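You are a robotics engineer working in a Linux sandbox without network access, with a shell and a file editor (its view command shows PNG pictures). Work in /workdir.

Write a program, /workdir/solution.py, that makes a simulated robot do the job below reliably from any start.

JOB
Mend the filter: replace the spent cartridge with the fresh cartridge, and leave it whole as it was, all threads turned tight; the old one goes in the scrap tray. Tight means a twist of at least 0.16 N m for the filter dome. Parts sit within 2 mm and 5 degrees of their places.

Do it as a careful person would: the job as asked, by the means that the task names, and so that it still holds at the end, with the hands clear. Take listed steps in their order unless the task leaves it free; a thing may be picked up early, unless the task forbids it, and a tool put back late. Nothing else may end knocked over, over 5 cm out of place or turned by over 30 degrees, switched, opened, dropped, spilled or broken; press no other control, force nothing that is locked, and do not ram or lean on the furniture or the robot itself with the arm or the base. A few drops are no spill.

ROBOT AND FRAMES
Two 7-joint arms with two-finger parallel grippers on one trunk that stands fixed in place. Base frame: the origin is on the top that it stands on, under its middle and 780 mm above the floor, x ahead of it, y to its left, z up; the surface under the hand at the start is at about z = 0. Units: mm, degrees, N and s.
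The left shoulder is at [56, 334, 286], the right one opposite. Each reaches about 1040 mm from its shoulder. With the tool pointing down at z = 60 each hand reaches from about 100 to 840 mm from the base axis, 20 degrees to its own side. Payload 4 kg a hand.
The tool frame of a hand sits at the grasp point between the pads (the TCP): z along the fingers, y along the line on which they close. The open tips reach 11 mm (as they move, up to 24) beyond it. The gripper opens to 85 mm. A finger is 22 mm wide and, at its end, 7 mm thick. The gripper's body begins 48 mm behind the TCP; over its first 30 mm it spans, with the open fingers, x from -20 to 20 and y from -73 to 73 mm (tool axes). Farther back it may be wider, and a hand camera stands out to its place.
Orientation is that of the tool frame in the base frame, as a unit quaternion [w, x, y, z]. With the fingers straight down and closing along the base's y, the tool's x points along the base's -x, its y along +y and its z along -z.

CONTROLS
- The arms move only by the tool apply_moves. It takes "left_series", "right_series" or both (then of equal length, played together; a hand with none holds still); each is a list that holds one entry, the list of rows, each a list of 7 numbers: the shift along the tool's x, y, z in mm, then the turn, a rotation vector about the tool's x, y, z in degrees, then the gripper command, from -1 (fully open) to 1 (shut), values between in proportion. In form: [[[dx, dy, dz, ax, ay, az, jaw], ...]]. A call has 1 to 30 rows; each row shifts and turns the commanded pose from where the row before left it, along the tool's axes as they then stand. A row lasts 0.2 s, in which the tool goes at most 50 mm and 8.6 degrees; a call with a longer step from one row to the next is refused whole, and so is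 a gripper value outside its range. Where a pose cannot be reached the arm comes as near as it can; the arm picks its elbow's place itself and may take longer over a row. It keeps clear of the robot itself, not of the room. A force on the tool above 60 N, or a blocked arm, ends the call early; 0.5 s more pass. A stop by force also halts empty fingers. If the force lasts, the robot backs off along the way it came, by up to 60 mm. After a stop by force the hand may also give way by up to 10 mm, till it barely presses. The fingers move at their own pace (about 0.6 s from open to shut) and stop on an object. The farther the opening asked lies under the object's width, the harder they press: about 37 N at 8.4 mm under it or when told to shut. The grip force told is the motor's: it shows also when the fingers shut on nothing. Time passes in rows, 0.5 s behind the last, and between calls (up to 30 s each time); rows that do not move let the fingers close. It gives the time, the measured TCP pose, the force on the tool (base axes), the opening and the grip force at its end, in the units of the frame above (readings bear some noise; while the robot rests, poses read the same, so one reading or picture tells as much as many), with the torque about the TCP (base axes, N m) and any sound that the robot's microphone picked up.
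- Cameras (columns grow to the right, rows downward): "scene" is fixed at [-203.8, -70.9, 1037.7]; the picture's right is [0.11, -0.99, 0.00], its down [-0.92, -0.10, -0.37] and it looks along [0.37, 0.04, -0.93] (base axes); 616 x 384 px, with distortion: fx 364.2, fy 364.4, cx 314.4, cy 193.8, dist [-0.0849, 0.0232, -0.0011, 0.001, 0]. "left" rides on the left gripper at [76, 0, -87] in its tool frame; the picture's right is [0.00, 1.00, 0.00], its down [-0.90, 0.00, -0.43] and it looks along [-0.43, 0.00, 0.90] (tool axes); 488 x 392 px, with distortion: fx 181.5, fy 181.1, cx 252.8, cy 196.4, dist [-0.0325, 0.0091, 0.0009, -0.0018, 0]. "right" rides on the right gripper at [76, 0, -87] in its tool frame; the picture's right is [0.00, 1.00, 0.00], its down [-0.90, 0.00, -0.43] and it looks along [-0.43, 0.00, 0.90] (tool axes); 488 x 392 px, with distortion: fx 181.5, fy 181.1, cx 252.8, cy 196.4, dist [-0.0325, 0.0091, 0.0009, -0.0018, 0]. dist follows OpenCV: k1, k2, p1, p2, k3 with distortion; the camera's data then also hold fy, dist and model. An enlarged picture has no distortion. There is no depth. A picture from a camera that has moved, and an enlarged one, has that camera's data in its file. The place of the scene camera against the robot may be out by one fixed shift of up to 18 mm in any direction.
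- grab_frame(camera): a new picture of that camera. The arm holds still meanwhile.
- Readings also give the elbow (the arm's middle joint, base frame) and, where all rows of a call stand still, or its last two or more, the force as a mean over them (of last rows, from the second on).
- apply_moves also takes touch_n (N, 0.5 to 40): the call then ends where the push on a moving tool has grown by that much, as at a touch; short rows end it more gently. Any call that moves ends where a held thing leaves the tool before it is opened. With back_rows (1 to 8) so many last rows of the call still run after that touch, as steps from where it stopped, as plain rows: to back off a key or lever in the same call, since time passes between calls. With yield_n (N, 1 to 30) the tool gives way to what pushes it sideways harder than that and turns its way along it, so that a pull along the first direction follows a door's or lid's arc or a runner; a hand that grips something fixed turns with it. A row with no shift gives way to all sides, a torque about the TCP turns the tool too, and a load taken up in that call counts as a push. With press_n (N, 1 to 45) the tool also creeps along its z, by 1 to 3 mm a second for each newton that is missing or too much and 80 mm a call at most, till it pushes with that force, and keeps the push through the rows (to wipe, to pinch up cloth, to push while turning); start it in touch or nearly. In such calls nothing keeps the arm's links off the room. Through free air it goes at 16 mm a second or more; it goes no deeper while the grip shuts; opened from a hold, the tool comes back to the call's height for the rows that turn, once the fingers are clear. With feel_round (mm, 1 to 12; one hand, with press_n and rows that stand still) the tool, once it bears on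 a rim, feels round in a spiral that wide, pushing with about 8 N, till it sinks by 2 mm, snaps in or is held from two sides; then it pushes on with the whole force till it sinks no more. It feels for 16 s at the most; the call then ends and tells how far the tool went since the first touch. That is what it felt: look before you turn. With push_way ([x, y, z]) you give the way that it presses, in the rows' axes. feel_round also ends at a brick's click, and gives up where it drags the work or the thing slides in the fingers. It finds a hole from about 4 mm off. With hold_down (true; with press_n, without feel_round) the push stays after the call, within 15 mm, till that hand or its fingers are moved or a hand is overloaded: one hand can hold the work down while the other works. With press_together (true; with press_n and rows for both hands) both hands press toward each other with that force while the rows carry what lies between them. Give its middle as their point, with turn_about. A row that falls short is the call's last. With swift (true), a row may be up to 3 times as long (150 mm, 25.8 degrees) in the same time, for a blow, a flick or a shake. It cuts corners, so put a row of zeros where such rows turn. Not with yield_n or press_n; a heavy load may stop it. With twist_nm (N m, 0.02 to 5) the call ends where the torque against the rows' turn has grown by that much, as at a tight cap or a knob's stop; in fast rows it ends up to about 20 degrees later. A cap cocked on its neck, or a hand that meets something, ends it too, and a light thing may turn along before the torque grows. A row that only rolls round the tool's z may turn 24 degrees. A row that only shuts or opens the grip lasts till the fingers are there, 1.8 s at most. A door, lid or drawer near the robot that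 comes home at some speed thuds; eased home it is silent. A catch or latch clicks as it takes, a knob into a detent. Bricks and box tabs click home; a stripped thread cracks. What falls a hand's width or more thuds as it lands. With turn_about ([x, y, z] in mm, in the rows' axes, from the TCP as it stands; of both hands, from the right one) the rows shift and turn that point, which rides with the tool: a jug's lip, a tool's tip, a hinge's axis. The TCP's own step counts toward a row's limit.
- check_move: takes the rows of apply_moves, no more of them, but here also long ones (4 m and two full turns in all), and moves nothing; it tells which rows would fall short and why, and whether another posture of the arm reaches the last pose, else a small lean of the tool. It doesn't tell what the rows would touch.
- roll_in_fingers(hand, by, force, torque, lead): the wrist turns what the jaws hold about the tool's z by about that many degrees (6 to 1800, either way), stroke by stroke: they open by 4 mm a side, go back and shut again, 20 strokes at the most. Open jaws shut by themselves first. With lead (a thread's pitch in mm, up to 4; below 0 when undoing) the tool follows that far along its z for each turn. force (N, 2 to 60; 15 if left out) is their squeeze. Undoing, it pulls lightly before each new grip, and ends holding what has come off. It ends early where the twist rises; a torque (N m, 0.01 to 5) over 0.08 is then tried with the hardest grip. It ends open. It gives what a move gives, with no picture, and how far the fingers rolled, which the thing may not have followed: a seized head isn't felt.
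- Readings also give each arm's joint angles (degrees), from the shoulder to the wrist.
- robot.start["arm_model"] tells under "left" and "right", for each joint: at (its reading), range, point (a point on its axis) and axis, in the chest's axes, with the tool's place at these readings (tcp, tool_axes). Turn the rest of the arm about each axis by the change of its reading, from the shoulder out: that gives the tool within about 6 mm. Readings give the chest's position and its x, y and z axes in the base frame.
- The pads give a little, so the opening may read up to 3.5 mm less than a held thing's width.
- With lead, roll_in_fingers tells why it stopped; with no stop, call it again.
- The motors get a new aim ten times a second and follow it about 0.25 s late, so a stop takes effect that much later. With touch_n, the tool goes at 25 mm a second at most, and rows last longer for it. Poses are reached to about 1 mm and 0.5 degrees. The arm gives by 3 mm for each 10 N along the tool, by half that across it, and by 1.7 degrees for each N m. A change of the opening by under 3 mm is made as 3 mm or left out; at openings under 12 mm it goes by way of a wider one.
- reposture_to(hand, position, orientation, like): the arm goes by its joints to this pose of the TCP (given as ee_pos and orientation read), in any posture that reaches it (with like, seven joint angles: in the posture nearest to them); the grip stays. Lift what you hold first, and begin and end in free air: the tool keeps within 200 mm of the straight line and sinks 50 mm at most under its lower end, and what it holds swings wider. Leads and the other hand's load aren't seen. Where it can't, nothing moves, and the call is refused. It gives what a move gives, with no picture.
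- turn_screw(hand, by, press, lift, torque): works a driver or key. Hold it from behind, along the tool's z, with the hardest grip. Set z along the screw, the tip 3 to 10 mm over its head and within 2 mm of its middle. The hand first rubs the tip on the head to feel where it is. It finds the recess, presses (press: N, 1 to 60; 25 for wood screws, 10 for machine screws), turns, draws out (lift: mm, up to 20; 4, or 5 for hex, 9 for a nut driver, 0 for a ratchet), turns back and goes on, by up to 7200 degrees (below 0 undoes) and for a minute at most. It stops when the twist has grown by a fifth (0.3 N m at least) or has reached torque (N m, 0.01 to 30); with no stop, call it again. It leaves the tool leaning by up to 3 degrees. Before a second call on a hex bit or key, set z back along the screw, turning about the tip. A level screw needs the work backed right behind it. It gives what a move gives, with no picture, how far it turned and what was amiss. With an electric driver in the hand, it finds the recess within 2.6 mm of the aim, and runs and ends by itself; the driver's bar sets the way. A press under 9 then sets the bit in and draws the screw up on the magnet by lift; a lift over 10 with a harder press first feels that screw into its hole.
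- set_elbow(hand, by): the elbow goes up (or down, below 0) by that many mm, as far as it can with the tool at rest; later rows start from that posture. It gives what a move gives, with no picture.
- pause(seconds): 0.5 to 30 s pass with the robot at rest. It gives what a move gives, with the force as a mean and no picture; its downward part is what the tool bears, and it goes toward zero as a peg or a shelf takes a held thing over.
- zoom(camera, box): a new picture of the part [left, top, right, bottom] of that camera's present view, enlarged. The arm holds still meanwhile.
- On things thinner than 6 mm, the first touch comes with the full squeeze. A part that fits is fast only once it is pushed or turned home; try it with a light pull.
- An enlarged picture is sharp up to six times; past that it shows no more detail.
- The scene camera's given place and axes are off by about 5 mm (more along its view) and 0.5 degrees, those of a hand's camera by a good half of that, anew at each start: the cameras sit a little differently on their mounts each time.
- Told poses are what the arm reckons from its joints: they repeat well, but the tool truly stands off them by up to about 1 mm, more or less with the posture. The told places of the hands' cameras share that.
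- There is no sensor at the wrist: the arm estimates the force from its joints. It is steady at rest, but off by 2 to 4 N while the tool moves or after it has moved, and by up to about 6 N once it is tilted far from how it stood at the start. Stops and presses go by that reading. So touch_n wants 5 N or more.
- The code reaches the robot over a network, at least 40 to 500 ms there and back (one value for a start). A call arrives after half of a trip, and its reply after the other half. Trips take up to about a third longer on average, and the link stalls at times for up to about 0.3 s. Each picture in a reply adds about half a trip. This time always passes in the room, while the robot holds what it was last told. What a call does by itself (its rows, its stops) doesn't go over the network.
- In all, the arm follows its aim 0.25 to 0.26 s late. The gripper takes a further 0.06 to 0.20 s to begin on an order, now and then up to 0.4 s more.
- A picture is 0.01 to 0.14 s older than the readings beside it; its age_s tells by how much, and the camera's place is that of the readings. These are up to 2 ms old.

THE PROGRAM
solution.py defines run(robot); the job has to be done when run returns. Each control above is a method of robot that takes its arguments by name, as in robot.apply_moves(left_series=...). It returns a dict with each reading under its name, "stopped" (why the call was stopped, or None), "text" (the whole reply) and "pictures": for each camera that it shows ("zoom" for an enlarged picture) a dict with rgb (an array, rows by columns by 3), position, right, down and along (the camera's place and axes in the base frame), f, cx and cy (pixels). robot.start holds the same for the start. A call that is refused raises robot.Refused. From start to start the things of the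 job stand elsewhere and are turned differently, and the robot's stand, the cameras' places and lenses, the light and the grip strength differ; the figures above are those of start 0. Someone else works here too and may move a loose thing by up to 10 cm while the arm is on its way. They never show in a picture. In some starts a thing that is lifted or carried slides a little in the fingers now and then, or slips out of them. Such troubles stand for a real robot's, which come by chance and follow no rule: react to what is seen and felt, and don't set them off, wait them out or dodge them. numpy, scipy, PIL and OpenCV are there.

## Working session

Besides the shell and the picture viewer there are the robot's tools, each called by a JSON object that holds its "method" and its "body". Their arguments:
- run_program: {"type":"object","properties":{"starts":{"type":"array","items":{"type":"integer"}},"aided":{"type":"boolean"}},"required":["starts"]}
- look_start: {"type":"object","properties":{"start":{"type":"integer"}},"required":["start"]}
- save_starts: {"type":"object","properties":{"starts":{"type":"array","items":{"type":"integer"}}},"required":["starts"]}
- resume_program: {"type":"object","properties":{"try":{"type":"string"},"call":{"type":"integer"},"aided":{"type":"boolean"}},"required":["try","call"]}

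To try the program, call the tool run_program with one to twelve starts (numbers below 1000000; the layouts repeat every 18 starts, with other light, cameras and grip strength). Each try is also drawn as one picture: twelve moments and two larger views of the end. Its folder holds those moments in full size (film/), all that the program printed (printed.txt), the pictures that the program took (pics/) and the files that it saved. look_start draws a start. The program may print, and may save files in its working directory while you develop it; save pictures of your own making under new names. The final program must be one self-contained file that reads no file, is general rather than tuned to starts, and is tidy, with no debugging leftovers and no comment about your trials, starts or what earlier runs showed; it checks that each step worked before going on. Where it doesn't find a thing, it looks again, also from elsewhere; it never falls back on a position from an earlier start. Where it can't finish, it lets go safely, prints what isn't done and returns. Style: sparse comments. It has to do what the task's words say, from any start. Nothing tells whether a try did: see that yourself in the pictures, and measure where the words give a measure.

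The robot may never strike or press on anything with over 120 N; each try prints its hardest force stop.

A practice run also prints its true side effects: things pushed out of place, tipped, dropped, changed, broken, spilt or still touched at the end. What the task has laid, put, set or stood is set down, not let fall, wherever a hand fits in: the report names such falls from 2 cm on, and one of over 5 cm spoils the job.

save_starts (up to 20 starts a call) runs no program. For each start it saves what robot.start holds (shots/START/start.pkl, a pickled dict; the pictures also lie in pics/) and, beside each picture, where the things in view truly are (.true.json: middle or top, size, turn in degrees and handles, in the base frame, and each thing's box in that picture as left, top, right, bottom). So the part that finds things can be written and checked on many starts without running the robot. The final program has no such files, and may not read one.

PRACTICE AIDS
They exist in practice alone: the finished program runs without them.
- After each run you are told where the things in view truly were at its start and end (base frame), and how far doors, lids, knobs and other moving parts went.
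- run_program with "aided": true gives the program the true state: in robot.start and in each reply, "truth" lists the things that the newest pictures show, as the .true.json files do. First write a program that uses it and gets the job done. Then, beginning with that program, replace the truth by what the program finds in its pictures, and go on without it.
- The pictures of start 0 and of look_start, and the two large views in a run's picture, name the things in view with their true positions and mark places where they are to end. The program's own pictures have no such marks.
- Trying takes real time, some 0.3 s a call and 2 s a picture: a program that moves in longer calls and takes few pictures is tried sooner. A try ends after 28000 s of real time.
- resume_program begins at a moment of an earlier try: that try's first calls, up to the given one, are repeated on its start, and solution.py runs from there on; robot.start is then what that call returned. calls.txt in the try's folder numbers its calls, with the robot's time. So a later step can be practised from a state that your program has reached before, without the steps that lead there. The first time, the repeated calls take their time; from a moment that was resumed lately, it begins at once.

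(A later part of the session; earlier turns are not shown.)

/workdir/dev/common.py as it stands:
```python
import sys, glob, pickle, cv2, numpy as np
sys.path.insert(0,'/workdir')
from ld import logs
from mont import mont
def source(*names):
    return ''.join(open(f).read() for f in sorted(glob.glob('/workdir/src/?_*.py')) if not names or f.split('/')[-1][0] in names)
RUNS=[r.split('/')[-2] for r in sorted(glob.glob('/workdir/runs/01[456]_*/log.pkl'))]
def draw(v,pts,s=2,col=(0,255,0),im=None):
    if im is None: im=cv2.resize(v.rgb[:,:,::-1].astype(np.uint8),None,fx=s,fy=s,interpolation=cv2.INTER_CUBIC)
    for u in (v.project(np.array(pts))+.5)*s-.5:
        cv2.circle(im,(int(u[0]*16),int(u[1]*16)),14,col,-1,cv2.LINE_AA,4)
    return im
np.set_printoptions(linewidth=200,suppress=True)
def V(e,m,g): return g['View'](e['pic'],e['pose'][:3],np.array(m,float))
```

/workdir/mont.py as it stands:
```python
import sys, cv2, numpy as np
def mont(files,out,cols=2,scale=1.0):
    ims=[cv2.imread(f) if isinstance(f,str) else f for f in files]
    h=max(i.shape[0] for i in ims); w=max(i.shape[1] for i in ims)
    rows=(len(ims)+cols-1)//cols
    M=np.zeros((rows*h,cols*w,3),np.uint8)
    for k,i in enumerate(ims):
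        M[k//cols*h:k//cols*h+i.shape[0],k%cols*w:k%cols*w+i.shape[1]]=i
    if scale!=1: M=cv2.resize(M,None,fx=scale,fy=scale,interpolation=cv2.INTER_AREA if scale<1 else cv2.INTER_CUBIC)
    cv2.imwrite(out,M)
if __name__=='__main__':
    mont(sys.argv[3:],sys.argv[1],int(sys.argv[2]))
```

{"method": "run_program", "body": {"starts": [1070,2071,3072,4073,5074,6075,7076,8077,9078,10079,11080,12081]}}

```text
start 1070: the program ran to its end; ended at 1106 s after 697 calls; force stops 0; side effects: none; picture: runs/036_start1070/film.png
truly, at the start (base frame, mm): fresh cartridge middle [120.0, -260.0, 31.0], turned 79.0 degrees; filter dome middle [117.0, -5.0, 79.0], turned -90.0 degrees; filter scrap top [87.0, 200.0, 4.0], turned -90.0 degrees; cleaner plug middle [648.0, -350.0, 150.0], turned -90.0 degrees; measuring jug middle [560.0, 220.0, 73.0], turned 78.0 degrees; funnel middle [555.0, 10.0, 63.0], turned -65.0 degrees; filter leaflet middle [357.0, -245.0, 115.0], turned -90.0 degrees; rinsing bowl middle [320.0, 220.0, 40.0], turned -90.0 degrees; kitchen scale middle [335.0, 15.0, 9.0], turned -86.0 degrees; cleaner lid middle [498.0, -500.0, 124.0], turned to -0.0 degrees (shut 0.0, open 95.0); cleaner cord middle [616.0, -377.0, 36.0]; kitchen scale tare button middle [253.0, -46.0, 19.0], slid to -0.0 (shut 0.0, open 2.0); ultrasonic cleaner middle [490.0, -500.0, 61.0], turned -90.0 degrees; cleaner power button middle [402.0, -525.0, 59.0], slid to -0.0 (shut 0.0, open 2.0); wide tarry glass bowl middle [300.0, -490.0, 27.0], turned -90.0 degrees; tarry glass downstem middle [238.0, -404.0, 8.0], turned -97.0 degrees
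truly, at the end (base frame, mm): filter dome middle [118.0, -5.0, 79.0], turned 93.0 degrees; spent cartridge middle [95.0, 184.0, 35.0], turned -53.0 degrees; filter scrap top [87.0, 200.0, 4.0], turned -90.0 degrees; cleaner lid middle [498.0, -500.0, 124.0], turned to -0.0 degrees (shut 0.0, open 95.0); filter base middle [118.0, 6.0, 19.0], turned -91.0 degrees; kitchen scale tare button middle [253.0, -46.0, 19.0], slid to -0.0 (shut 0.0, open 2.0); cleaner plug middle [648.0, -350.0, 150.0], turned -90.0 degrees; bottle cap middle [470.0, -700.0, 143.0], turned -90.0 degrees; cartridge stand middle [97.0, -175.0, 9.0], turned -90.0 degrees; ultrasonic cleaner middle [490.0, -500.0, 61.0], turned -90.0 degrees; kitchen scale middle [335.0, 15.0, 9.0], turned -86.0 degrees; scrap tray middle [87.0, 200.0, 14.0], turned -90.0 degrees; wide tarry glass bowl middle [300.0, -490.0, 27.0], turned -90.0 degrees; monitor plug middle [648.0, -720.0, 150.0], turned -90.0 degrees; bottle of cleaning alcohol middle [470.0, -700.0, 74.0], turned -90.0 degrees; cleaner cord middle [616.0, -377.0, 36.0]
truly, parts that move: cleaner lid turns from 0 (shut) to 95 (open) degrees: -0 at the start, -0 to -0 on the way, -0 at the end; kitchen scale tare button slides from 0 (shut) to 2 (open) mm: -0 at the start, -0 to -0 on the way, -0 at the end; cleaner power button slides from 0 (shut) to 2 (open) mm: -0 at the start, -0 to -0 on the way, -0 at the end
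Done: the fresh cartridge is in, the dome is tight, and the spent cartridge is in the tray.

start 2071: the program ran to its end; ended at 767 s after 638 calls; force stops 0; side effects: none; picture: runs/036_start2071/film.png
truly, at the start (base frame, mm): fresh cartridge middle [192.0, -173.0, 31.0], turned 30.0 degrees; filter dome middle [117.0, -5.0, 79.0], turned -90.0 degrees; filter scrap top [87.0, 200.0, 4.0], turned -90.0 degrees; cleaner plug middle [648.0, -350.0, 150.0], turned -90.0 degrees; filter leaflet middle [357.0, -245.0, 115.0], turned -90.0 degrees; measuring jug middle [560.0, 220.0, 73.0], turned 78.0 degrees; rinsing bowl middle [320.0, 220.0, 40.0], turned -90.0 degrees; cleaner cord middle [616.0, -377.0, 36.0]; funnel middle [555.0, 10.0, 63.0], turned -65.0 degrees; cleaner lid middle [498.0, -500.0, 124.0], turned to -0.0 degrees (shut 0.0, open 95.0); kitchen scale middle [335.0, 15.0, 9.0], turned -86.0 degrees; ultrasonic cleaner middle [490.0, -500.0, 61.0], turned -90.0 degrees; kitchen scale tare button middle [253.0, -46.0, 19.0], slid to -0.0 (shut 0.0, open 2.0); cleaner power button middle [402.0, -525.0, 59.0], slid to -0.0 (shut 0.0, open 2.0); tarry glass downstem middle [238.0, -404.0, 8.0], turned -97.0 degrees; wide tarry glass bowl middle [300.0, -490.0, 27.0], turned -90.0 degrees
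truly, at the end (base frame, mm): filter dome middle [118.0, -3.0, 79.0], turned 92.0 degrees; spent cartridge middle [100.0, 187.0, 35.0], turned -94.0 degrees; filter scrap top [87.0, 200.0, 4.0], turned -90.0 degrees; cleaner lid middle [498.0, -500.0, 124.0], turned to -0.0 degrees (shut 0.0, open 95.0); filter base middle [119.0, 8.0, 19.0], turned -93.0 degrees; kitchen scale tare button middle [253.0, -46.0, 19.0], slid to -0.0 (shut 0.0, open 2.0); cleaner plug middle [648.0, -350.0, 150.0], turned -90.0 degrees; bottle cap middle [470.0, -700.0, 143.0], turned -90.0 degrees; cartridge stand middle [97.0, -175.0, 9.0], turned -90.0 degrees; ultrasonic cleaner middle [490.0, -500.0, 61.0], turned -90.0 degrees; kitchen scale middle [335.0, 15.0, 9.0], turned -86.0 degrees; scrap tray middle [87.0, 200.0, 14.0], turned -90.0 degrees; wide tarry glass bowl middle [300.0, -490.0, 27.0], turned -90.0 degrees; monitor plug middle [648.0, -720.0, 150.0], turned -90.0 degrees; bottle of cleaning alcohol middle [470.0, -700.0, 74.0], turned -90.0 degrees; cleaner cord middle [616.0, -377.0, 36.0]
truly, parts that move: cleaner lid turns from 0 (shut) to 95 (open) degrees: -0 at the start, -0 to -0 on the way, -0 at the end; kitchen scale tare button slides from 0 (shut) to 2 (open) mm: -0 at the start, -0 to -0 on the way, -0 at the end; cleaner power button slides from 0 (shut) to 2 (open) mm: -0 at the start, -0 to -0 on the way, -0 at the end; glass cleaner bottle trigger turns from 0 (shut) to 20 (open) degrees: -0 at the start, -0 to -0 on the way, -0 at the end
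Done: the fresh cartridge is in, the dome is tight, and the spent cartridge is in the tray.

start 3072: the program ran to its end; ended at 1065 s after 721 calls; force stops 0; side effects: none; picture: runs/036_start3072/film.png
truly, at the start (base frame, mm): fresh cartridge middle [177.0, -117.0, 31.0], turned 130.0 degrees; filter dome middle [117.0, -5.0, 79.0], turned -90.0 degrees; filter scrap top [87.0, 200.0, 4.0], turned -90.0 degrees; filter leaflet middle [357.0, -245.0, 115.0], turned -90.0 degrees; measuring jug middle [560.0, 220.0, 73.0], turned 78.0 degrees; rinsing bowl middle [320.0, 220.0, 40.0], turned -90.0 degrees; cleaner plug middle [648.0, -350.0, 150.0], turned -90.0 degrees; kitchen scale middle [335.0, 15.0, 9.0], turned -86.0 degrees; funnel middle [555.0, 10.0, 63.0], turned -65.0 degrees; kitchen scale tare button middle [253.0, -46.0, 19.0], slid to -0.0 (shut 0.0, open 2.0); cleaner lid middle [498.0, -500.0, 124.0], turned to -0.0 degrees (shut 0.0, open 95.0); cleaner cord middle [616.0, -377.0, 36.0]; scrap tray middle [87.0, 200.0, 14.0], turned -90.0 degrees; tarry glass downstem middle [238.0, -404.0, 8.0], turned -97.0 degrees; ultrasonic cleaner middle [490.0, -500.0, 61.0], turned -90.0 degrees; cartridge stand middle [97.0, -175.0, 9.0], turned -90.0 degrees
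truly, at the end (base frame, mm): fresh cartridge middle [117.0, -4.0, 53.0], turned -163.0 degrees; filter dome middle [117.0, -4.0, 79.0], turned 87.0 degrees; spent cartridge middle [85.0, 184.0, 35.0], turned -63.0 degrees; filter scrap top [87.0, 200.0, 4.0], turned -90.0 degrees; filter base middle [117.0, 7.0, 19.0], turned -92.0 degrees; kitchen scale tare button middle [253.0, -46.0, 19.0], slid to -0.0 (shut 0.0, open 2.0); cartridge stand middle [97.0, -175.0, 9.0], turned -90.0 degrees; kitchen scale middle [335.0, 15.0, 9.0], turned -86.0 degrees; scrap tray middle [87.0, 200.0, 14.0], turned -90.0 degrees; rinsing bowl middle [320.0, 220.0, 40.0], turned -90.0 degrees; filter leaflet middle [357.0, -245.0, 115.0], turned -90.0 degrees; measuring jug middle [560.0, 220.0, 73.0], turned 78.0 degrees
truly, parts that move: kitchen scale tare button slides from 0 (shut) to 2 (open) mm: -0 at the start, -0 to -0 on the way, -0 at the end; cleaner lid turns from 0 (shut) to 95 (open) degrees: -0 at the start, -0 to -0 on the way, -0 at the end
Done: the fresh cartridge is in, the dome is tight, and the spent cartridge is in the tray.

start 4073: the program ran to its end; ended at 997 s after 934 calls; force stops 0; side effects: none; picture: runs/036_start4073/film.png
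truly, at the start (base frame, mm): fresh cartridge middle [176.0, -174.0, 31.0], turned -57.0 degrees; filter dome middle [117.0, -5.0, 79.0], turned -90.0 degrees; filter scrap top [87.0, 200.0, 4.0], turned -90.0 degrees; measuring jug middle [560.0, 220.0, 73.0], turned 78.0 degrees; rinsing bowl middle [320.0, 220.0, 40.0], turned -90.0 degrees; filter leaflet middle [357.0, -245.0, 115.0], turned -90.0 degrees; cleaner plug middle [648.0, -350.0, 150.0], turned -90.0 degrees; kitchen scale middle [335.0, 15.0, 9.0], turned -86.0 degrees; funnel middle [555.0, 10.0, 63.0], turned -65.0 degrees; kitchen scale tare button middle [253.0, -46.0, 19.0], slid to -0.0 (shut 0.0, open 2.0); cleaner lid middle [498.0, -500.0, 124.0], turned to -0.0 degrees (shut 0.0, open 95.0); cleaner cord middle [616.0, -377.0, 36.0]; scrap tray middle [87.0, 200.0, 14.0], turned -90.0 degrees
truly, at the end (base frame, mm): filter dome middle [118.0, -5.0, 79.0], turned 30.0 degrees; spent cartridge middle [90.0, 185.0, 35.0], turned -64.0 degrees; filter scrap top [87.0, 200.0, 4.0], turned -90.0 degrees; cleaner lid middle [498.0, -500.0, 124.0], turned to -0.0 degrees (shut 0.0, open 95.0); filter base middle [118.0, 6.0, 19.0], turned -92.0 degrees; kitchen scale tare button middle [253.0, -46.0, 19.0], slid to -0.0 (shut 0.0, open 2.0); cleaner plug middle [648.0, -350.0, 150.0], turned -90.0 degrees; bottle cap middle [470.0, -700.0, 143.0], turned -90.0 degrees; cartridge stand middle [97.0, -175.0, 9.0], turned -90.0 degrees; ultrasonic cleaner middle [490.0, -500.0, 61.0], turned -90.0 degrees; kitchen scale middle [335.0, 15.0, 9.0], turned -86.0 degrees; scrap tray middle [87.0, 200.0, 14.0], turned -90.0 degrees; wide tarry glass bowl middle [300.0, -490.0, 27.0], turned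 -90.0 degrees; monitor plug middle [648.0, -720.0, 150.0], turned -90.0 degrees; bottle of cleaning alcohol middle [470.0, -700.0, 74.0], turned -90.0 degrees; cleaner cord middle [616.0, -377.0, 36.0]
truly, parts that move: kitchen scale tare button slides from 0 (shut) to 2 (open) mm: -0 at the start, -0 to -0 on the way, -0 at the end; cleaner lid turns from 0 (shut) to 95 (open) degrees: -0 at the start, -0 to -0 on the way, -0 at the end
Done: the fresh cartridge is in, the dome is tight, and the spent cartridge is in the tray.

start 5074: the program ran to its end; ended at 842 s after 653 calls; force stops 0; side effects: none; picture: runs/036_start5074/film.png
truly, at the start (base frame, mm): fresh cartridge middle [167.0, -115.0, 31.0], turned -43.0 degrees; filter dome middle [117.0, -5.0, 79.0], turned -90.0 degrees; filter scrap top [87.0, 200.0, 4.0], turned -90.0 degrees; filter leaflet middle [357.0, -245.0, 115.0], turned -90.0 degrees; funnel middle [555.0, 10.0, 63.0], turned -65.0 degrees; measuring jug middle [560.0, 220.0, 73.0], turned 78.0 degrees; rinsing bowl middle [320.0, 220.0, 40.0], turned -90.0 degrees; kitchen scale middle [335.0, 15.0, 9.0], turned -86.0 degrees; cleaner plug middle [648.0, -350.0, 150.0], turned -90.0 degrees; kitchen scale tare button middle [253.0, -46.0, 19.0], slid to -0.0 (shut 0.0, open 2.0); cleaner cord middle [616.0, -377.0, 36.0]; cleaner lid middle [498.0, -500.0, 124.0], turned to -0.0 degrees (shut 0.0, open 95.0)
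truly, at the end (base frame, mm): fresh cartridge middle [116.0, -5.0, 53.0], turned 21.0 degrees; filter dome middle [116.0, -5.0, 79.0], turned 90.0 degrees; spent cartridge middle [94.0, 186.0, 35.0], turned -75.0 degrees; filter scrap top [87.0, 200.0, 4.0], turned -90.0 degrees; filter base middle [116.0, 6.0, 19.0], turned -92.0 degrees; kitchen scale tare button middle [253.0, -46.0, 19.0], slid to -0.0 (shut 0.0, open 2.0); cartridge stand middle [97.0, -175.0, 9.0], turned -90.0 degrees; kitchen scale middle [335.0, 15.0, 9.0], turned -86.0 degrees; scrap tray middle [87.0, 200.0, 14.0], turned -90.0 degrees; rinsing bowl middle [320.0, 220.0, 40.0], turned -90.0 degrees; filter leaflet middle [357.0, -245.0, 115.0], turned -90.0 degrees; measuring jug middle [560.0, 220.0, 73.0], turned 78.0 degrees
truly, parts that move: kitchen scale tare button slides from 0 (shut) to 2 (open) mm: -0 at the start, -0 to -0 on the way, -0 at the end; cleaner lid turns from 0 (shut) to 95 (open) degrees: -0 at the start, -0 to -0 on the way, -0 at the end
Done: the fresh cartridge is in, the dome is tight, and the spent cartridge is in the tray.

start 6075: the program ran to its end; ended at 1061 s after 840 calls; force stops 0; side effects: none; picture: runs/036_start6075/film.png
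truly, at the start (base frame, mm): fresh cartridge middle [28.0, -241.0, 31.0], turned -103.0 degrees; filter dome middle [117.0, -5.0, 79.0], turned -90.0 degrees; filter scrap top [87.0, 200.0, 4.0], turned -90.0 degrees; measuring jug middle [560.0, 220.0, 73.0], turned 78.0 degrees; rinsing bowl middle [320.0, 220.0, 40.0], turned -90.0 degrees; filter leaflet middle [357.0, -245.0, 115.0], turned -90.0 degrees; funnel middle [555.0, 10.0, 63.0], turned -65.0 degrees; kitchen scale middle [335.0, 15.0, 9.0], turned -86.0 degrees; cleaner plug middle [648.0, -350.0, 150.0], turned -90.0 degrees; cleaner lid middle [498.0, -500.0, 124.0], turned to -0.0 degrees (shut 0.0, open 95.0); kitchen scale tare button middle [253.0, -46.0, 19.0], slid to -0.0 (shut 0.0, open 2.0); cleaner cord middle [616.0, -377.0, 36.0]; cleaner power button middle [402.0, -525.0, 59.0], slid to -0.0 (shut 0.0, open 2.0); tarry glass downstem middle [238.0, -404.0, 8.0], turned -97.0 degrees; ultrasonic cleaner middle [490.0, -500.0, 61.0], turned -90.0 degrees; scrap tray middle [87.0, 200.0, 14.0], turned -90.0 degrees
truly, at the end (base frame, mm): filter dome middle [116.0, -3.0, 79.0], turned 76.0 degrees; spent cartridge middle [80.0, 177.0, 35.0], turned -62.0 degrees; filter scrap top [87.0, 200.0, 4.0], turned -90.0 degrees; cleaner lid middle [498.0, -500.0, 124.0], turned to -0.0 degrees (shut 0.0, open 95.0); filter base middle [117.0, 8.0, 19.0], turned -92.0 degrees; kitchen scale tare button middle [253.0, -46.0, 19.0], slid to -0.0 (shut 0.0, open 2.0); cleaner plug middle [648.0, -350.0, 150.0], turned -90.0 degrees; bottle cap middle [470.0, -700.0, 143.0], turned -90.0 degrees; cartridge stand middle [97.0, -175.0, 9.0], turned -90.0 degrees; ultrasonic cleaner middle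 [490.0, -500.0, 61.0], turned -90.0 degrees; kitchen scale middle [335.0, 15.0, 9.0], turned -86.0 degrees; scrap tray middle [87.0, 200.0, 14.0], turned -90.0 degrees; wide tarry glass bowl middle [300.0, -490.0, 27.0], turned -90.0 degrees; monitor plug middle [648.0, -720.0, 150.0], turned -90.0 degrees; bottle of cleaning alcohol middle [470.0, -700.0, 74.0], turned -90.0 degrees; rinsing bowl middle [320.0, 220.0, 40.0], turned -90.0 degrees
truly, parts that move: cleaner lid turns from 0 (shut) to 95 (open) degrees: -0 at the start, -0 to -0 on the way, -0 at the end; kitchen scale tare button slides from 0 (shut) to 2 (open) mm: -0 at the start, -0 to -0 on the way, -0 at the end; cleaner power button slides from 0 (shut) to 2 (open) mm: -0 at the start, -0 to -0 on the way, -0 at the end; glass cleaner bottle trigger turns from 0 (shut) to 20 (open) degrees: -0 at the start, -0 to -0 on the way, -0 at the end
Done: the fresh cartridge is in, the dome is tight, and the spent cartridge is in the tray.

start 7076: the program ran to its end; ended at 1155 s after 707 calls; force stops 0; side effects: none; picture: runs/036_start7076/film.png
truly, at the start (base frame, mm): fresh cartridge middle [0.0, -254.0, 31.0], turned -170.0 degrees; filter dome middle [117.0, -5.0, 79.0], turned -90.0 degrees; filter scrap top [87.0, 200.0, 4.0], turned -90.0 degrees; cleaner plug middle [648.0, -350.0, 150.0], turned -90.0 degrees; cleaner lid middle [498.0, -500.0, 124.0], turned to -0.0 degrees (shut 0.0, open 95.0); cleaner cord middle [616.0, -377.0, 36.0]; filter leaflet middle [357.0, -245.0, 115.0], turned -90.0 degrees; ultrasonic cleaner middle [490.0, -500.0, 61.0], turned -90.0 degrees; measuring jug middle [560.0, 220.0, 73.0], turned 78.0 degrees; cleaner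 power button middle [402.0, -525.0, 59.0], slid to -0.0 (shut 0.0, open 2.0); rinsing bowl middle [320.0, 220.0, 40.0], turned -90.0 degrees; funnel middle [555.0, 10.0, 63.0], turned -65.0 degrees; kitchen scale middle [335.0, 15.0, 9.0], turned -86.0 degrees; wide tarry glass bowl middle [300.0, -490.0, 27.0], turned -90.0 degrees; tarry glass downstem middle [238.0, -404.0, 8.0], turned -97.0 degrees; sooty glass bowl middle [270.0, -550.0, 27.0], turned -90.0 degrees
truly, at the end (base frame, mm): fresh cartridge middle [117.0, -5.0, 53.0], turned 47.0 degrees; brass screen middle [118.0, -4.0, 89.0], turned -109.0 degrees; filter dome middle [184.0, 25.0, 26.0], turned -16.0 degrees; spent cartridge middle [95.0, 189.0, 35.0], turned -44.0 degrees; filter scrap top [87.0, 200.0, 4.0], turned -90.0 degrees; cleaner lid middle [498.0, -500.0, 124.0], turned to -0.0 degrees (shut 0.0, open 95.0); cartridge stand middle [97.0, -175.0, 9.0], turned -90.0 degrees; filter base middle [117.0, 6.0, 19.0], turned -90.0 degrees; kitchen scale tare button middle [253.0, -46.0, 19.0], slid to -0.0 (shut 0.0, open 2.0); cleaner plug middle [648.0, -350.0, 150.0], turned -90.0 degrees; filter leaflet middle [357.0, -245.0, 115.0], turned -90.0 degrees; bottle cap middle [470.0, -700.0, 143.0], turned -90.0 degrees; ultrasonic cleaner middle [490.0, -500.0, 61.0], turned -90.0 degrees; kitchen scale middle [335.0, 15.0, 9.0], turned -86.0 degrees; wide tarry glass bowl middle [300.0, -490.0, 27.0], turned -90.0 degrees; monitor plug middle [648.0, -720.0, 150.0], turned -90.0 degrees
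truly, parts that move: cleaner lid turns from 0 (shut) to 95 (open) degrees: -0 at the start, -0 to -0 on the way, -0 at the end; cleaner power button slides from 0 (shut) to 2 (open) mm: -0 at the start, -0 to -0 on the way, -0 at the end; kitchen scale tare button slides from 0 (shut) to 2 (open) mm: -0 at the start, -0 to -0 on the way, -0 at the end
Setback: the dome slipped out of the fingers
Setback: the dome slipped out of the fingers
Setback: neither hand could take the dome where it was
Setback: neither hand could take the dome where it was
Setback: neither hand could take the dome where it was
Setback: neither hand could take the dome where it was
Setback: neither hand could take the dome where it was
Not done: the dome is not screwed back on

start 8077: the program ran to its end; ended at 951 s after 781 calls; force stops 0; side effects: none; picture: runs/036_start8077/film.png
truly, at the start (base frame, mm): fresh cartridge middle [172.0, -173.0, 31.0], turned -135.0 degrees; filter dome middle [117.0, -5.0, 79.0], turned -90.0 degrees; filter scrap top [87.0, 200.0, 4.0], turned -90.0 degrees; cleaner plug middle [648.0, -350.0, 150.0], turned -90.0 degrees; filter leaflet middle [357.0, -245.0, 115.0], turned -90.0 degrees; cleaner lid middle [498.0, -500.0, 124.0], turned to -0.0 degrees (shut 0.0, open 95.0); cleaner cord middle [616.0, -377.0, 36.0]; measuring jug middle [560.0, 220.0, 73.0], turned 78.0 degrees; rinsing bowl middle [320.0, 220.0, 40.0], turned -90.0 degrees; ultrasonic cleaner middle [490.0, -500.0, 61.0], turned -90.0 degrees; cleaner power button middle [402.0, -525.0, 59.0], slid to -0.0 (shut 0.0, open 2.0); funnel middle [555.0, 10.0, 63.0], turned -65.0 degrees; kitchen scale middle [335.0, 15.0, 9.0], turned -86.0 degrees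; wide tarry glass bowl middle [300.0, -490.0, 27.0], turned -90.0 degrees; tarry glass downstem middle [238.0, -404.0, 8.0], turned -97.0 degrees; kitchen scale tare button middle [253.0, -46.0, 19.0], slid to -0.0 (shut 0.0, open 2.0)
truly, at the end (base frame, mm): filter dome middle [117.0, -6.0, 79.0], turned 76.0 degrees; spent cartridge middle [89.0, 183.0, 35.0], turned -53.0 degrees; filter scrap top [87.0, 200.0, 4.0], turned -90.0 degrees; cleaner lid middle [498.0, -500.0, 124.0], turned to -0.0 degrees (shut 0.0, open 95.0); filter base middle [117.0, 5.0, 19.0], turned -93.0 degrees; kitchen scale tare button middle [253.0, -46.0, 19.0], slid to -0.0 (shut 0.0, open 2.0); cleaner plug middle [648.0, -350.0, 150.0], turned -90.0 degrees; bottle cap middle [470.0, -700.0, 143.0], turned -90.0 degrees; cleaner power button middle [402.0, -525.0, 59.0], slid to -0.0 (shut 0.0, open 2.0); cartridge stand middle [97.0, -175.0, 9.0], turned -90.0 degrees; ultrasonic cleaner middle [490.0, -500.0, 61.0], turned -90.0 degrees; kitchen scale middle [335.0, 15.0, 9.0], turned -86.0 degrees; scrap tray middle [87.0, 200.0, 14.0], turned -90.0 degrees; wide tarry glass bowl middle [300.0, -490.0, 27.0], turned -90.0 degrees; monitor plug middle [648.0, -720.0, 150.0], turned -90.0 degrees; bottle of cleaning alcohol middle [470.0, -700.0, 74.0], turned -90.0 degrees
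truly, parts that move: cleaner lid turns from 0 (shut) to 95 (open) degrees: -0 at the start, -0 to -0 on the way, -0 at the end; cleaner power button slides from 0 (shut) to 2 (open) mm: -0 at the start, -0 to -0 on the way, -0 at the end; kitchen scale tare button slides from 0 (shut) to 2 (open) mm: -0 at the start, -0 to -0 on the way, -0 at the end
Setback: the fresh cartridge is not where it was seen
Done: the fresh cartridge is in, the dome is tight, and the spent cartridge is in the tray.

start 9078: the program ran to its end; ended at 866 s after 801 calls; force stops 0; side effects: none; picture: runs/036_start9078/film.png
truly, at the start (base frame, mm): fresh cartridge middle [181.0, 148.0, 31.0], turned -157.0 degrees; filter dome middle [117.0, -5.0, 79.0], turned -90.0 degrees; filter scrap top [87.0, 200.0, 4.0], turned -90.0 degrees; kitchen scale middle [335.0, 15.0, 9.0], turned -86.0 degrees; kitchen scale tare button middle [253.0, -46.0, 19.0], slid to -0.0 (shut 0.0, open 2.0); funnel middle [555.0, 10.0, 63.0], turned -65.0 degrees; filter leaflet middle [357.0, -245.0, 115.0], turned -90.0 degrees; rinsing bowl middle [320.0, 220.0, 40.0], turned -90.0 degrees; measuring jug middle [560.0, 220.0, 73.0], turned 78.0 degrees; filter base middle [117.0, 6.0, 19.0], turned -90.0 degrees; cartridge stand middle [97.0, -175.0, 9.0], turned -90.0 degrees; scrap tray middle [87.0, 200.0, 14.0], turned -90.0 degrees
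truly, at the end (base frame, mm): fresh cartridge middle [119.0, -4.0, 53.0], turned 163.0 degrees; filter dome middle [118.0, -4.0, 79.0], turned 86.0 degrees; spent cartridge middle [85.0, 181.0, 35.0], turned -63.0 degrees; filter scrap top [87.0, 200.0, 4.0], turned -90.0 degrees; filter base middle [119.0, 7.0, 19.0], turned -93.0 degrees; kitchen scale tare button middle [253.0, -46.0, 19.0], slid to -0.0 (shut 0.0, open 2.0); cartridge stand middle [97.0, -175.0, 9.0], turned -90.0 degrees; kitchen scale middle [335.0, 15.0, 9.0], turned -86.0 degrees; scrap tray middle [87.0, 200.0, 14.0], turned -90.0 degrees; rinsing bowl middle [320.0, 220.0, 40.0], turned -90.0 degrees; filter leaflet middle [357.0, -245.0, 115.0], turned -90.0 degrees; measuring jug middle [560.0, 220.0, 73.0], turned 78.0 degrees
truly, parts that move: kitchen scale tare button slides from 0 (shut) to 2 (open) mm: -0 at the start, -0 to -0 on the way, -0 at the end
Done: the fresh cartridge is in, the dome is tight, and the spent cartridge is in the tray.

start 10079: the program ran to its end; ended at 910 s after 755 calls; force stops 0; side effects: none; picture: runs/036_start10079/film.png
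truly, at the start (base frame, mm): fresh cartridge middle [187.0, -33.0, 31.0], turned -179.0 degrees; filter dome middle [117.0, -5.0, 79.0], turned -90.0 degrees; filter scrap top [87.0, 200.0, 4.0], turned -90.0 degrees; funnel middle [555.0, 10.0, 63.0], turned -65.0 degrees; kitchen scale middle [335.0, 15.0, 9.0], turned -86.0 degrees; filter leaflet middle [357.0, -245.0, 115.0], turned -90.0 degrees; measuring jug middle [560.0, 220.0, 73.0], turned 78.0 degrees; kitchen scale tare button middle [253.0, -46.0, 19.0], slid to -0.0 (shut 0.0, open 2.0); rinsing bowl middle [320.0, 220.0, 40.0], turned -90.0 degrees; cleaner plug middle [648.0, -350.0, 150.0], turned -90.0 degrees; cleaner cord middle [616.0, -377.0, 36.0]; filter base middle [117.0, 6.0, 19.0], turned -90.0 degrees
truly, at the end (base frame, mm): filter dome middle [118.0, -6.0, 79.0], turned 81.0 degrees; spent cartridge middle [83.0, 181.0, 35.0], turned -42.0 degrees; filter scrap top [87.0, 200.0, 4.0], turned -90.0 degrees; filter base middle [118.0, 5.0, 19.0], turned -91.0 degrees; kitchen scale tare button middle [253.0, -46.0, 19.0], slid to -0.0 (shut 0.0, open 2.0); cartridge stand middle [97.0, -175.0, 9.0], turned -90.0 degrees; kitchen scale middle [335.0, 15.0, 9.0], turned -86.0 degrees; scrap tray middle [87.0, 200.0, 14.0], turned -90.0 degrees; rinsing bowl middle [320.0, 220.0, 40.0], turned -90.0 degrees; filter leaflet middle [357.0, -245.0, 115.0], turned -90.0 degrees; measuring jug middle [560.0, 220.0, 73.0], turned 78.0 degrees
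truly, parts that move: kitchen scale tare button slides from 0 (shut) to 2 (open) mm: -0 at the start, -0 to -0 on the way, -0 at the end
Done: the fresh cartridge is in, the dome is tight, and the spent cartridge is in the tray.

start 11080: the program ran to its end; ended at 871 s after 736 calls; force stops 0; side effects: none; picture: runs/036_start11080/film.png
truly, at the start (base frame, mm): fresh cartridge middle [5.0, -205.0, 31.0], turned 99.0 degrees; filter dome middle [117.0, -5.0, 79.0], turned -90.0 degrees; filter scrap top [87.0, 200.0, 4.0], turned -90.0 degrees; cleaner plug middle [648.0, -350.0, 150.0], turned -90.0 degrees; filter leaflet middle [357.0, -245.0, 115.0], turned -90.0 degrees; cleaner lid middle [498.0, -500.0, 124.0], turned to -0.0 degrees (shut 0.0, open 95.0); measuring jug middle [560.0, 220.0, 73.0], turned 78.0 degrees; cleaner cord middle [616.0, -377.0, 36.0]; rinsing bowl middle [320.0, 220.0, 40.0], turned -90.0 degrees; ultrasonic cleaner middle [490.0, -500.0, 61.0], turned -90.0 degrees; funnel middle [555.0, 10.0, 63.0], turned -65.0 degrees; cleaner power button middle [402.0, -525.0, 59.0], slid to -0.0 (shut 0.0, open 2.0); kitchen scale middle [335.0, 15.0, 9.0], turned -86.0 degrees; kitchen scale tare button middle [253.0, -46.0, 19.0], slid to -0.0 (shut 0.0, open 2.0); wide tarry glass bowl middle [300.0, -490.0, 27.0], turned -90.0 degrees; tarry glass downstem middle [238.0, -404.0, 8.0], turned -97.0 degrees
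truly, at the end (base frame, mm): filter dome middle [117.0, -5.0, 79.0], turned 103.0 degrees; spent cartridge middle [95.0, 184.0, 35.0], turned -84.0 degrees; filter scrap top [87.0, 200.0, 4.0], turned -90.0 degrees; cleaner lid middle [498.0, -500.0, 124.0], turned to -0.0 degrees (shut 0.0, open 95.0); filter base middle [118.0, 6.0, 19.0], turned -92.0 degrees; kitchen scale tare button middle [253.0, -46.0, 19.0], slid to -0.0 (shut 0.0, open 2.0); cleaner plug middle [648.0, -350.0, 150.0], turned -90.0 degrees; bottle cap middle [470.0, -700.0, 143.0], turned -90.0 degrees; cartridge stand middle [97.0, -175.0, 9.0], turned -90.0 degrees; ultrasonic cleaner middle [490.0, -500.0, 61.0], turned -90.0 degrees; kitchen scale middle [335.0, 15.0, 9.0], turned -86.0 degrees; scrap tray middle [87.0, 200.0, 14.0], turned -90.0 degrees; wide tarry glass bowl middle [300.0, -490.0, 27.0], turned -90.0 degrees; monitor plug middle [648.0, -720.0, 150.0], turned -90.0 degrees; bottle of cleaning alcohol middle [470.0, -700.0, 74.0], turned -90.0 degrees; cleaner cord middle [616.0, -377.0, 36.0]
truly, parts that move: cleaner lid turns from 0 (shut) to 95 (open) degrees: -0 at the start, -0 to -0 on the way, -0 at the end; cleaner power button slides from 0 (shut) to 2 (open) mm: -0 at the start, -0 to -0 on the way, -0 at the end; kitchen scale tare button slides from 0 (shut) to 2 (open) mm: -0 at the start, -0 to -0 on the way, -0 at the end; glass cleaner bottle trigger turns from 0 (shut) to 20 (open) degrees: -0 at the start, -0 to -0 on the way, -0 at the end
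Done: the fresh cartridge is in, the dome is tight, and the spent cartridge is in the tray.

start 12081: the program ran to its end; ended at 860 s after 710 calls; force stops 0; side effects: none; picture: runs/036_start12081/film.png
truly, at the start (base frame, mm): fresh cartridge middle [30.0, -85.0, 31.0], turned 151.0 degrees; filter dome middle [117.0, -5.0, 79.0], turned -90.0 degrees; filter scrap top [87.0, 200.0, 4.0], turned -90.0 degrees; measuring jug middle [560.0, 220.0, 73.0], turned 78.0 degrees; filter leaflet middle [357.0, -245.0, 115.0], turned -90.0 degrees; rinsing bowl middle [320.0, 220.0, 40.0], turned -90.0 degrees; funnel middle [555.0, 10.0, 63.0], turned -65.0 degrees; kitchen scale middle [335.0, 15.0, 9.0], turned -86.0 degrees; kitchen scale tare button middle [253.0, -46.0, 19.0], slid to -0.0 (shut 0.0, open 2.0); cleaner plug middle [648.0, -350.0, 150.0], turned -90.0 degrees; cleaner cord middle [616.0, -377.0, 36.0]; cleaner lid middle [498.0, -500.0, 124.0], turned to -0.0 degrees (shut 0.0, open 95.0); filter base middle [117.0, 6.0, 19.0], turned -90.0 degrees; cartridge stand middle [97.0, -175.0, 9.0], turned -90.0 degrees; tarry glass downstem middle [238.0, -404.0, 8.0], turned -97.0 degrees
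truly, at the end (base frame, mm): filter dome middle [116.0, -2.0, 79.0], turned 40.0 degrees; spent cartridge middle [83.0, 180.0, 35.0], turned -63.0 degrees; filter scrap top [87.0, 200.0, 4.0], turned -90.0 degrees; cleaner lid middle [498.0, -500.0, 124.0], turned to -0.0 degrees (shut 0.0, open 95.0); filter base middle [116.0, 9.0, 19.0], turned -91.0 degrees; kitchen scale tare button middle [253.0, -46.0, 19.0], slid to -0.0 (shut 0.0, open 2.0); cleaner plug middle [648.0, -350.0, 150.0], turned -90.0 degrees; bottle cap middle [470.0, -700.0, 143.0], turned -90.0 degrees; cartridge stand middle [97.0, -175.0, 9.0], turned -90.0 degrees; ultrasonic cleaner middle [490.0, -500.0, 61.0], turned -90.0 degrees; kitchen scale middle [335.0, 15.0, 9.0], turned -86.0 degrees; scrap tray middle [87.0, 200.0, 14.0], turned -90.0 degrees; wide tarry glass bowl middle [300.0, -490.0, 27.0], turned -90.0 degrees; monitor plug middle [648.0, -720.0, 150.0], turned -90.0 degrees; bottle of cleaning alcohol middle [470.0, -700.0, 74.0], turned -90.0 degrees; rinsing bowl middle [320.0, 220.0, 40.0], turned -90.0 degrees
truly, parts that move: kitchen scale tare button slides from 0 (shut) to 2 (open) mm: -0 at the start, -0 to -0 on the way, -0 at the end; cleaner lid turns from 0 (shut) to 95 (open) degrees: -0 at the start, -0 to -0 on the way, -0 at the end; glass cleaner bottle trigger turns from 0 (shut) to 20 (open) degrees: -0 at the start, -0 to -0 on the way, -0 at the end
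Done: the fresh cartridge is in, the dome is tight, and the spent cartridge is in the tray.
```

View /workdir/runs/036_start7076/film.png

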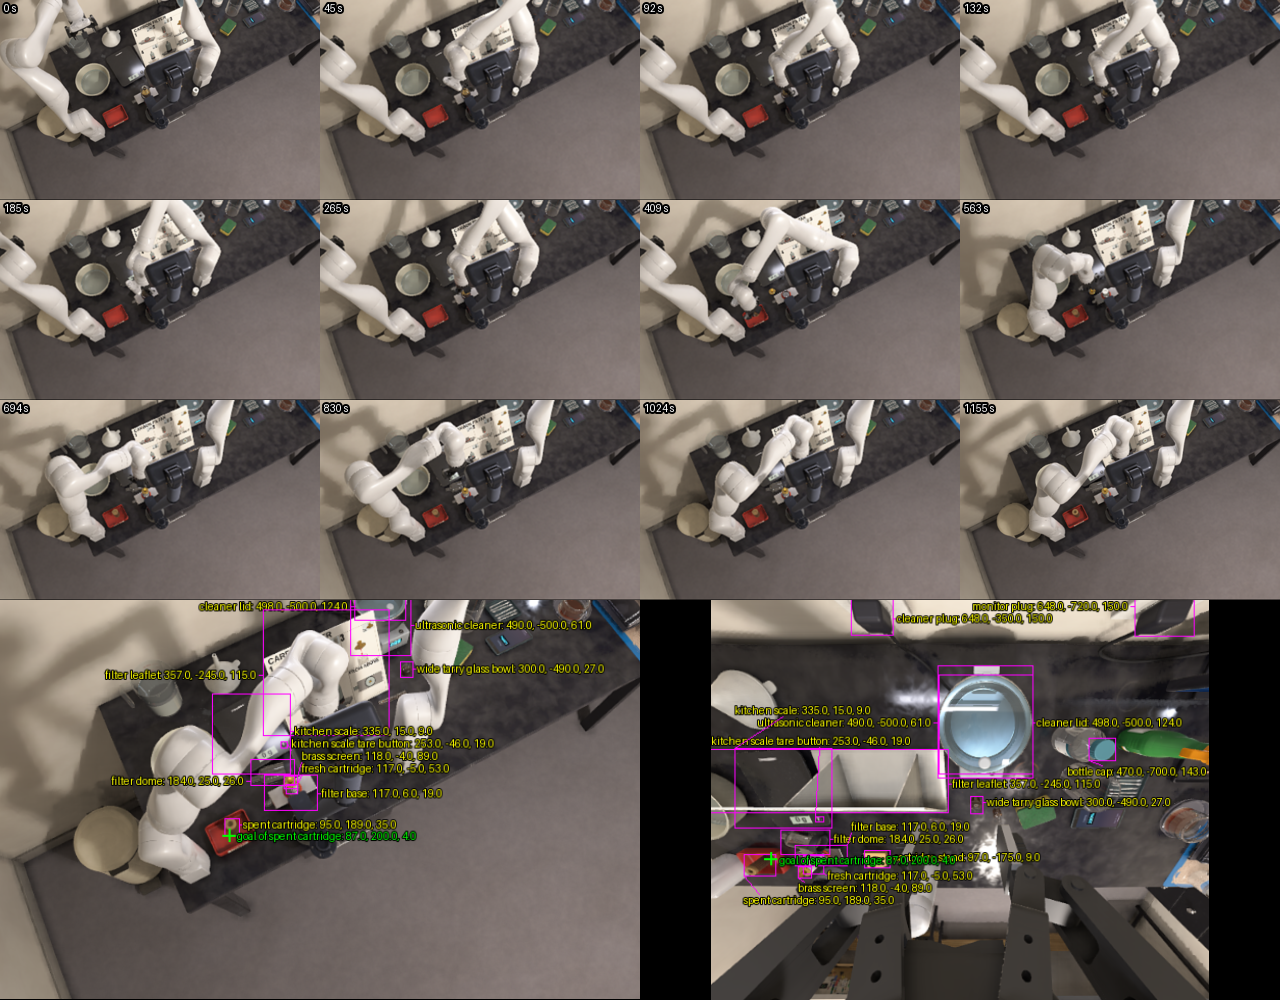

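```bash
cd /workdir; cp solution.py dev/solution_036.py; rm -rf src_v4; cp -r src src_v4; P=runs/036_start7076; ls $P/pics/*_left.png $P/pics/*_right.png | xargs -n1 basename | sort -n | tr '\n' ' '; echo; grep -n "grab_frame\|reposture" $P/calls.txt | cut -d: -f2 | tr '\n' ';'; grep -v -E "s (apply_moves|pause|zoom|grab_frame|check_move|reposture_to)$" $P/calls.txt | head; cat dev/t14.py
```

```text
000_left.png 000_right.png 011_right.png 052_right.png 215_right.png 269_right.png 504_left.png 555_left.png 571_left.png 600_left.png 616_left.png 645_left.png 659_left.png 690_left.png 703_left.png 732_left.png 750_left.png 
2 8.4 s reposture_to;4 15.1 s reposture_to;9 19.4 s grab_frame;43 66.4 s grab_frame;182 281.4 s grab_frame;233 344.1 s grab_frame;298 433.3 s reposture_to;300 440.0 s reposture_to;456 644.8 s grab_frame;505 704.2 s grab_frame;520 747.5 s grab_frame;548 795.9 s grab_frame;563 841.7 s grab_frame;591 889.0 s grab_frame;604 930.9 s grab_frame;634 980.7 s grab_frame;647 1021.5 s grab_frame;675 1071.1 s grab_frame;692 1119.4 s grab_frame;from common import *
import time
exec(source()); G=globals()
class R: start=pickle.load(open('/workdir/shots/0/start.pkl','rb'))
FR=[(44,-76),(192,-173),(0,-254),(30,-85),(167,-206),(176,-174),(181,148),(168,-108),(120,-260),(28,-241),(5,-205),(23,-240),(177,-117),(172,-173),(197,-129),(-4,-247),(167,-115),(187,-33)]
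def job(run='024_start9',n=2):
    j=Job(R); j.base.centre=np.array([117.,-5,0]); j.base.yaw=90; j.base.known=True; j.restack()
    L=[e for e in logs(run) if e['tag'].endswith('overview') and abs(e['pose'][4])<5 and e['pose'][0]<400]
    seen=set()
    for k,e in enumerate(L):
        key=tuple((e['pose'][[0,1,5]]/60).round())
        if k>1 and key in seen or len(seen)>=n: continue
        seen.add(key); v=V(e,e['mount'],G); j.counter.add(v,v.project(v.tcp-25*UP)[1]-5)
        if k==0: j.tray.find(v,j.base)
        if n==1 and k==1: break
    j.threaded=False; j.restack(); return j
if __name__=='__main__':
  import copy
  j0=job(sys.argv[1] if len(sys.argv)>1 else '024_start9',1)
  for k,F in enumerate(FR):
    j=copy.deepcopy(j0)
    j.fresh.place(np.array([*F,0.])); r,l=j.arms; t0=time.time()
    s=f'{k} {F}'
    for part,goal in ((j.dome,ASIDE),(j.screen,ASIDE),(j.spent,TRAY),(j.fresh,SEAT),(j.screen,SEAT),(j.dome,SEAT)):
        o=cheapest((ps[0][0]+8*(a is l),a,ps[0][1:]) for a in (r,l) for ps in [j.plans(a,part,goal)] if ps)
        if not o: s+=' NONE'; break
        c,arm,p=o[0]
        if arm is l: r,l=l,r
        g,load,rest=p
        if part in j.stack: j.stack.pop()
        way=next(j.routes(arm,j.raised(g,load),j.raised(rest,load),load),None)
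        if goal==ASIDE: s+=f' {part.name[:2]}{rest[:2].round().astype(int)}'
        if part is j.fresh: s+=f' | {[(a.side[0],int(c)) for c,a,_ in o]} {g[4]:.0f}/{g[5]:.0f}>{rest[4]:.0f}/{rest[5]:.0f}'+(f' z{way[0][2]:.0f}'+'d'*(len(way)-3) if way else ' NOWAY')
        if part is j.fresh:
            w=next(j.routes(arm,plumb((117,-5),290,0),j.hover(g,part),None),None); s+=f' {[int(p[2]) for p in w] if w else None}'
        part.place(*load.at(rest))
        if goal==SEAT: j.stack.append(part)
    print(s,f'{time.time()-t0:.1f}s')
```

```bash
cd /workdir && P=runs/036_start7076/pics; F=$(ls $P/*.png | awk -F/ '{split($NF,a,"_"); n=a[1]+0; if (n>=478 && n<=600) print}'); echo $F | xargs -n1 basename | tr '\n' ' '; python - $F <<'E'
import sys,cv2
from mont import mont
ims=[]
for f in sys.argv[1:]:
    i=cv2.resize(cv2.imread(f),None,fx=.48,fy=.48,interpolation=cv2.INTER_AREA); cv2.putText(i,f.split('/')[-1][:3],(3,14),0,.5,(0,255,255),1); ims.append(i)
mont(ims[:30],'m1.png',6)
E
```

```text
478_zoom.png 494_zoom.png 497_zoom.png 499_zoom.png 504_left.png 506_zoom.png 508_zoom.png 514_zoom.png 534_zoom.png 544_zoom.png 548_zoom.png 550_zoom.png 555_left.png 557_zoom.png 559_zoom.png 562_zoom.png 564_zoom.png 566_zoom.png 571_left.png 573_zoom.png 575_zoom.png 577_zoom.png 579_zoom.png 582_zoom.png 590_zoom.png 593_zoom.png 595_zoom.png 600_left.png 
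```

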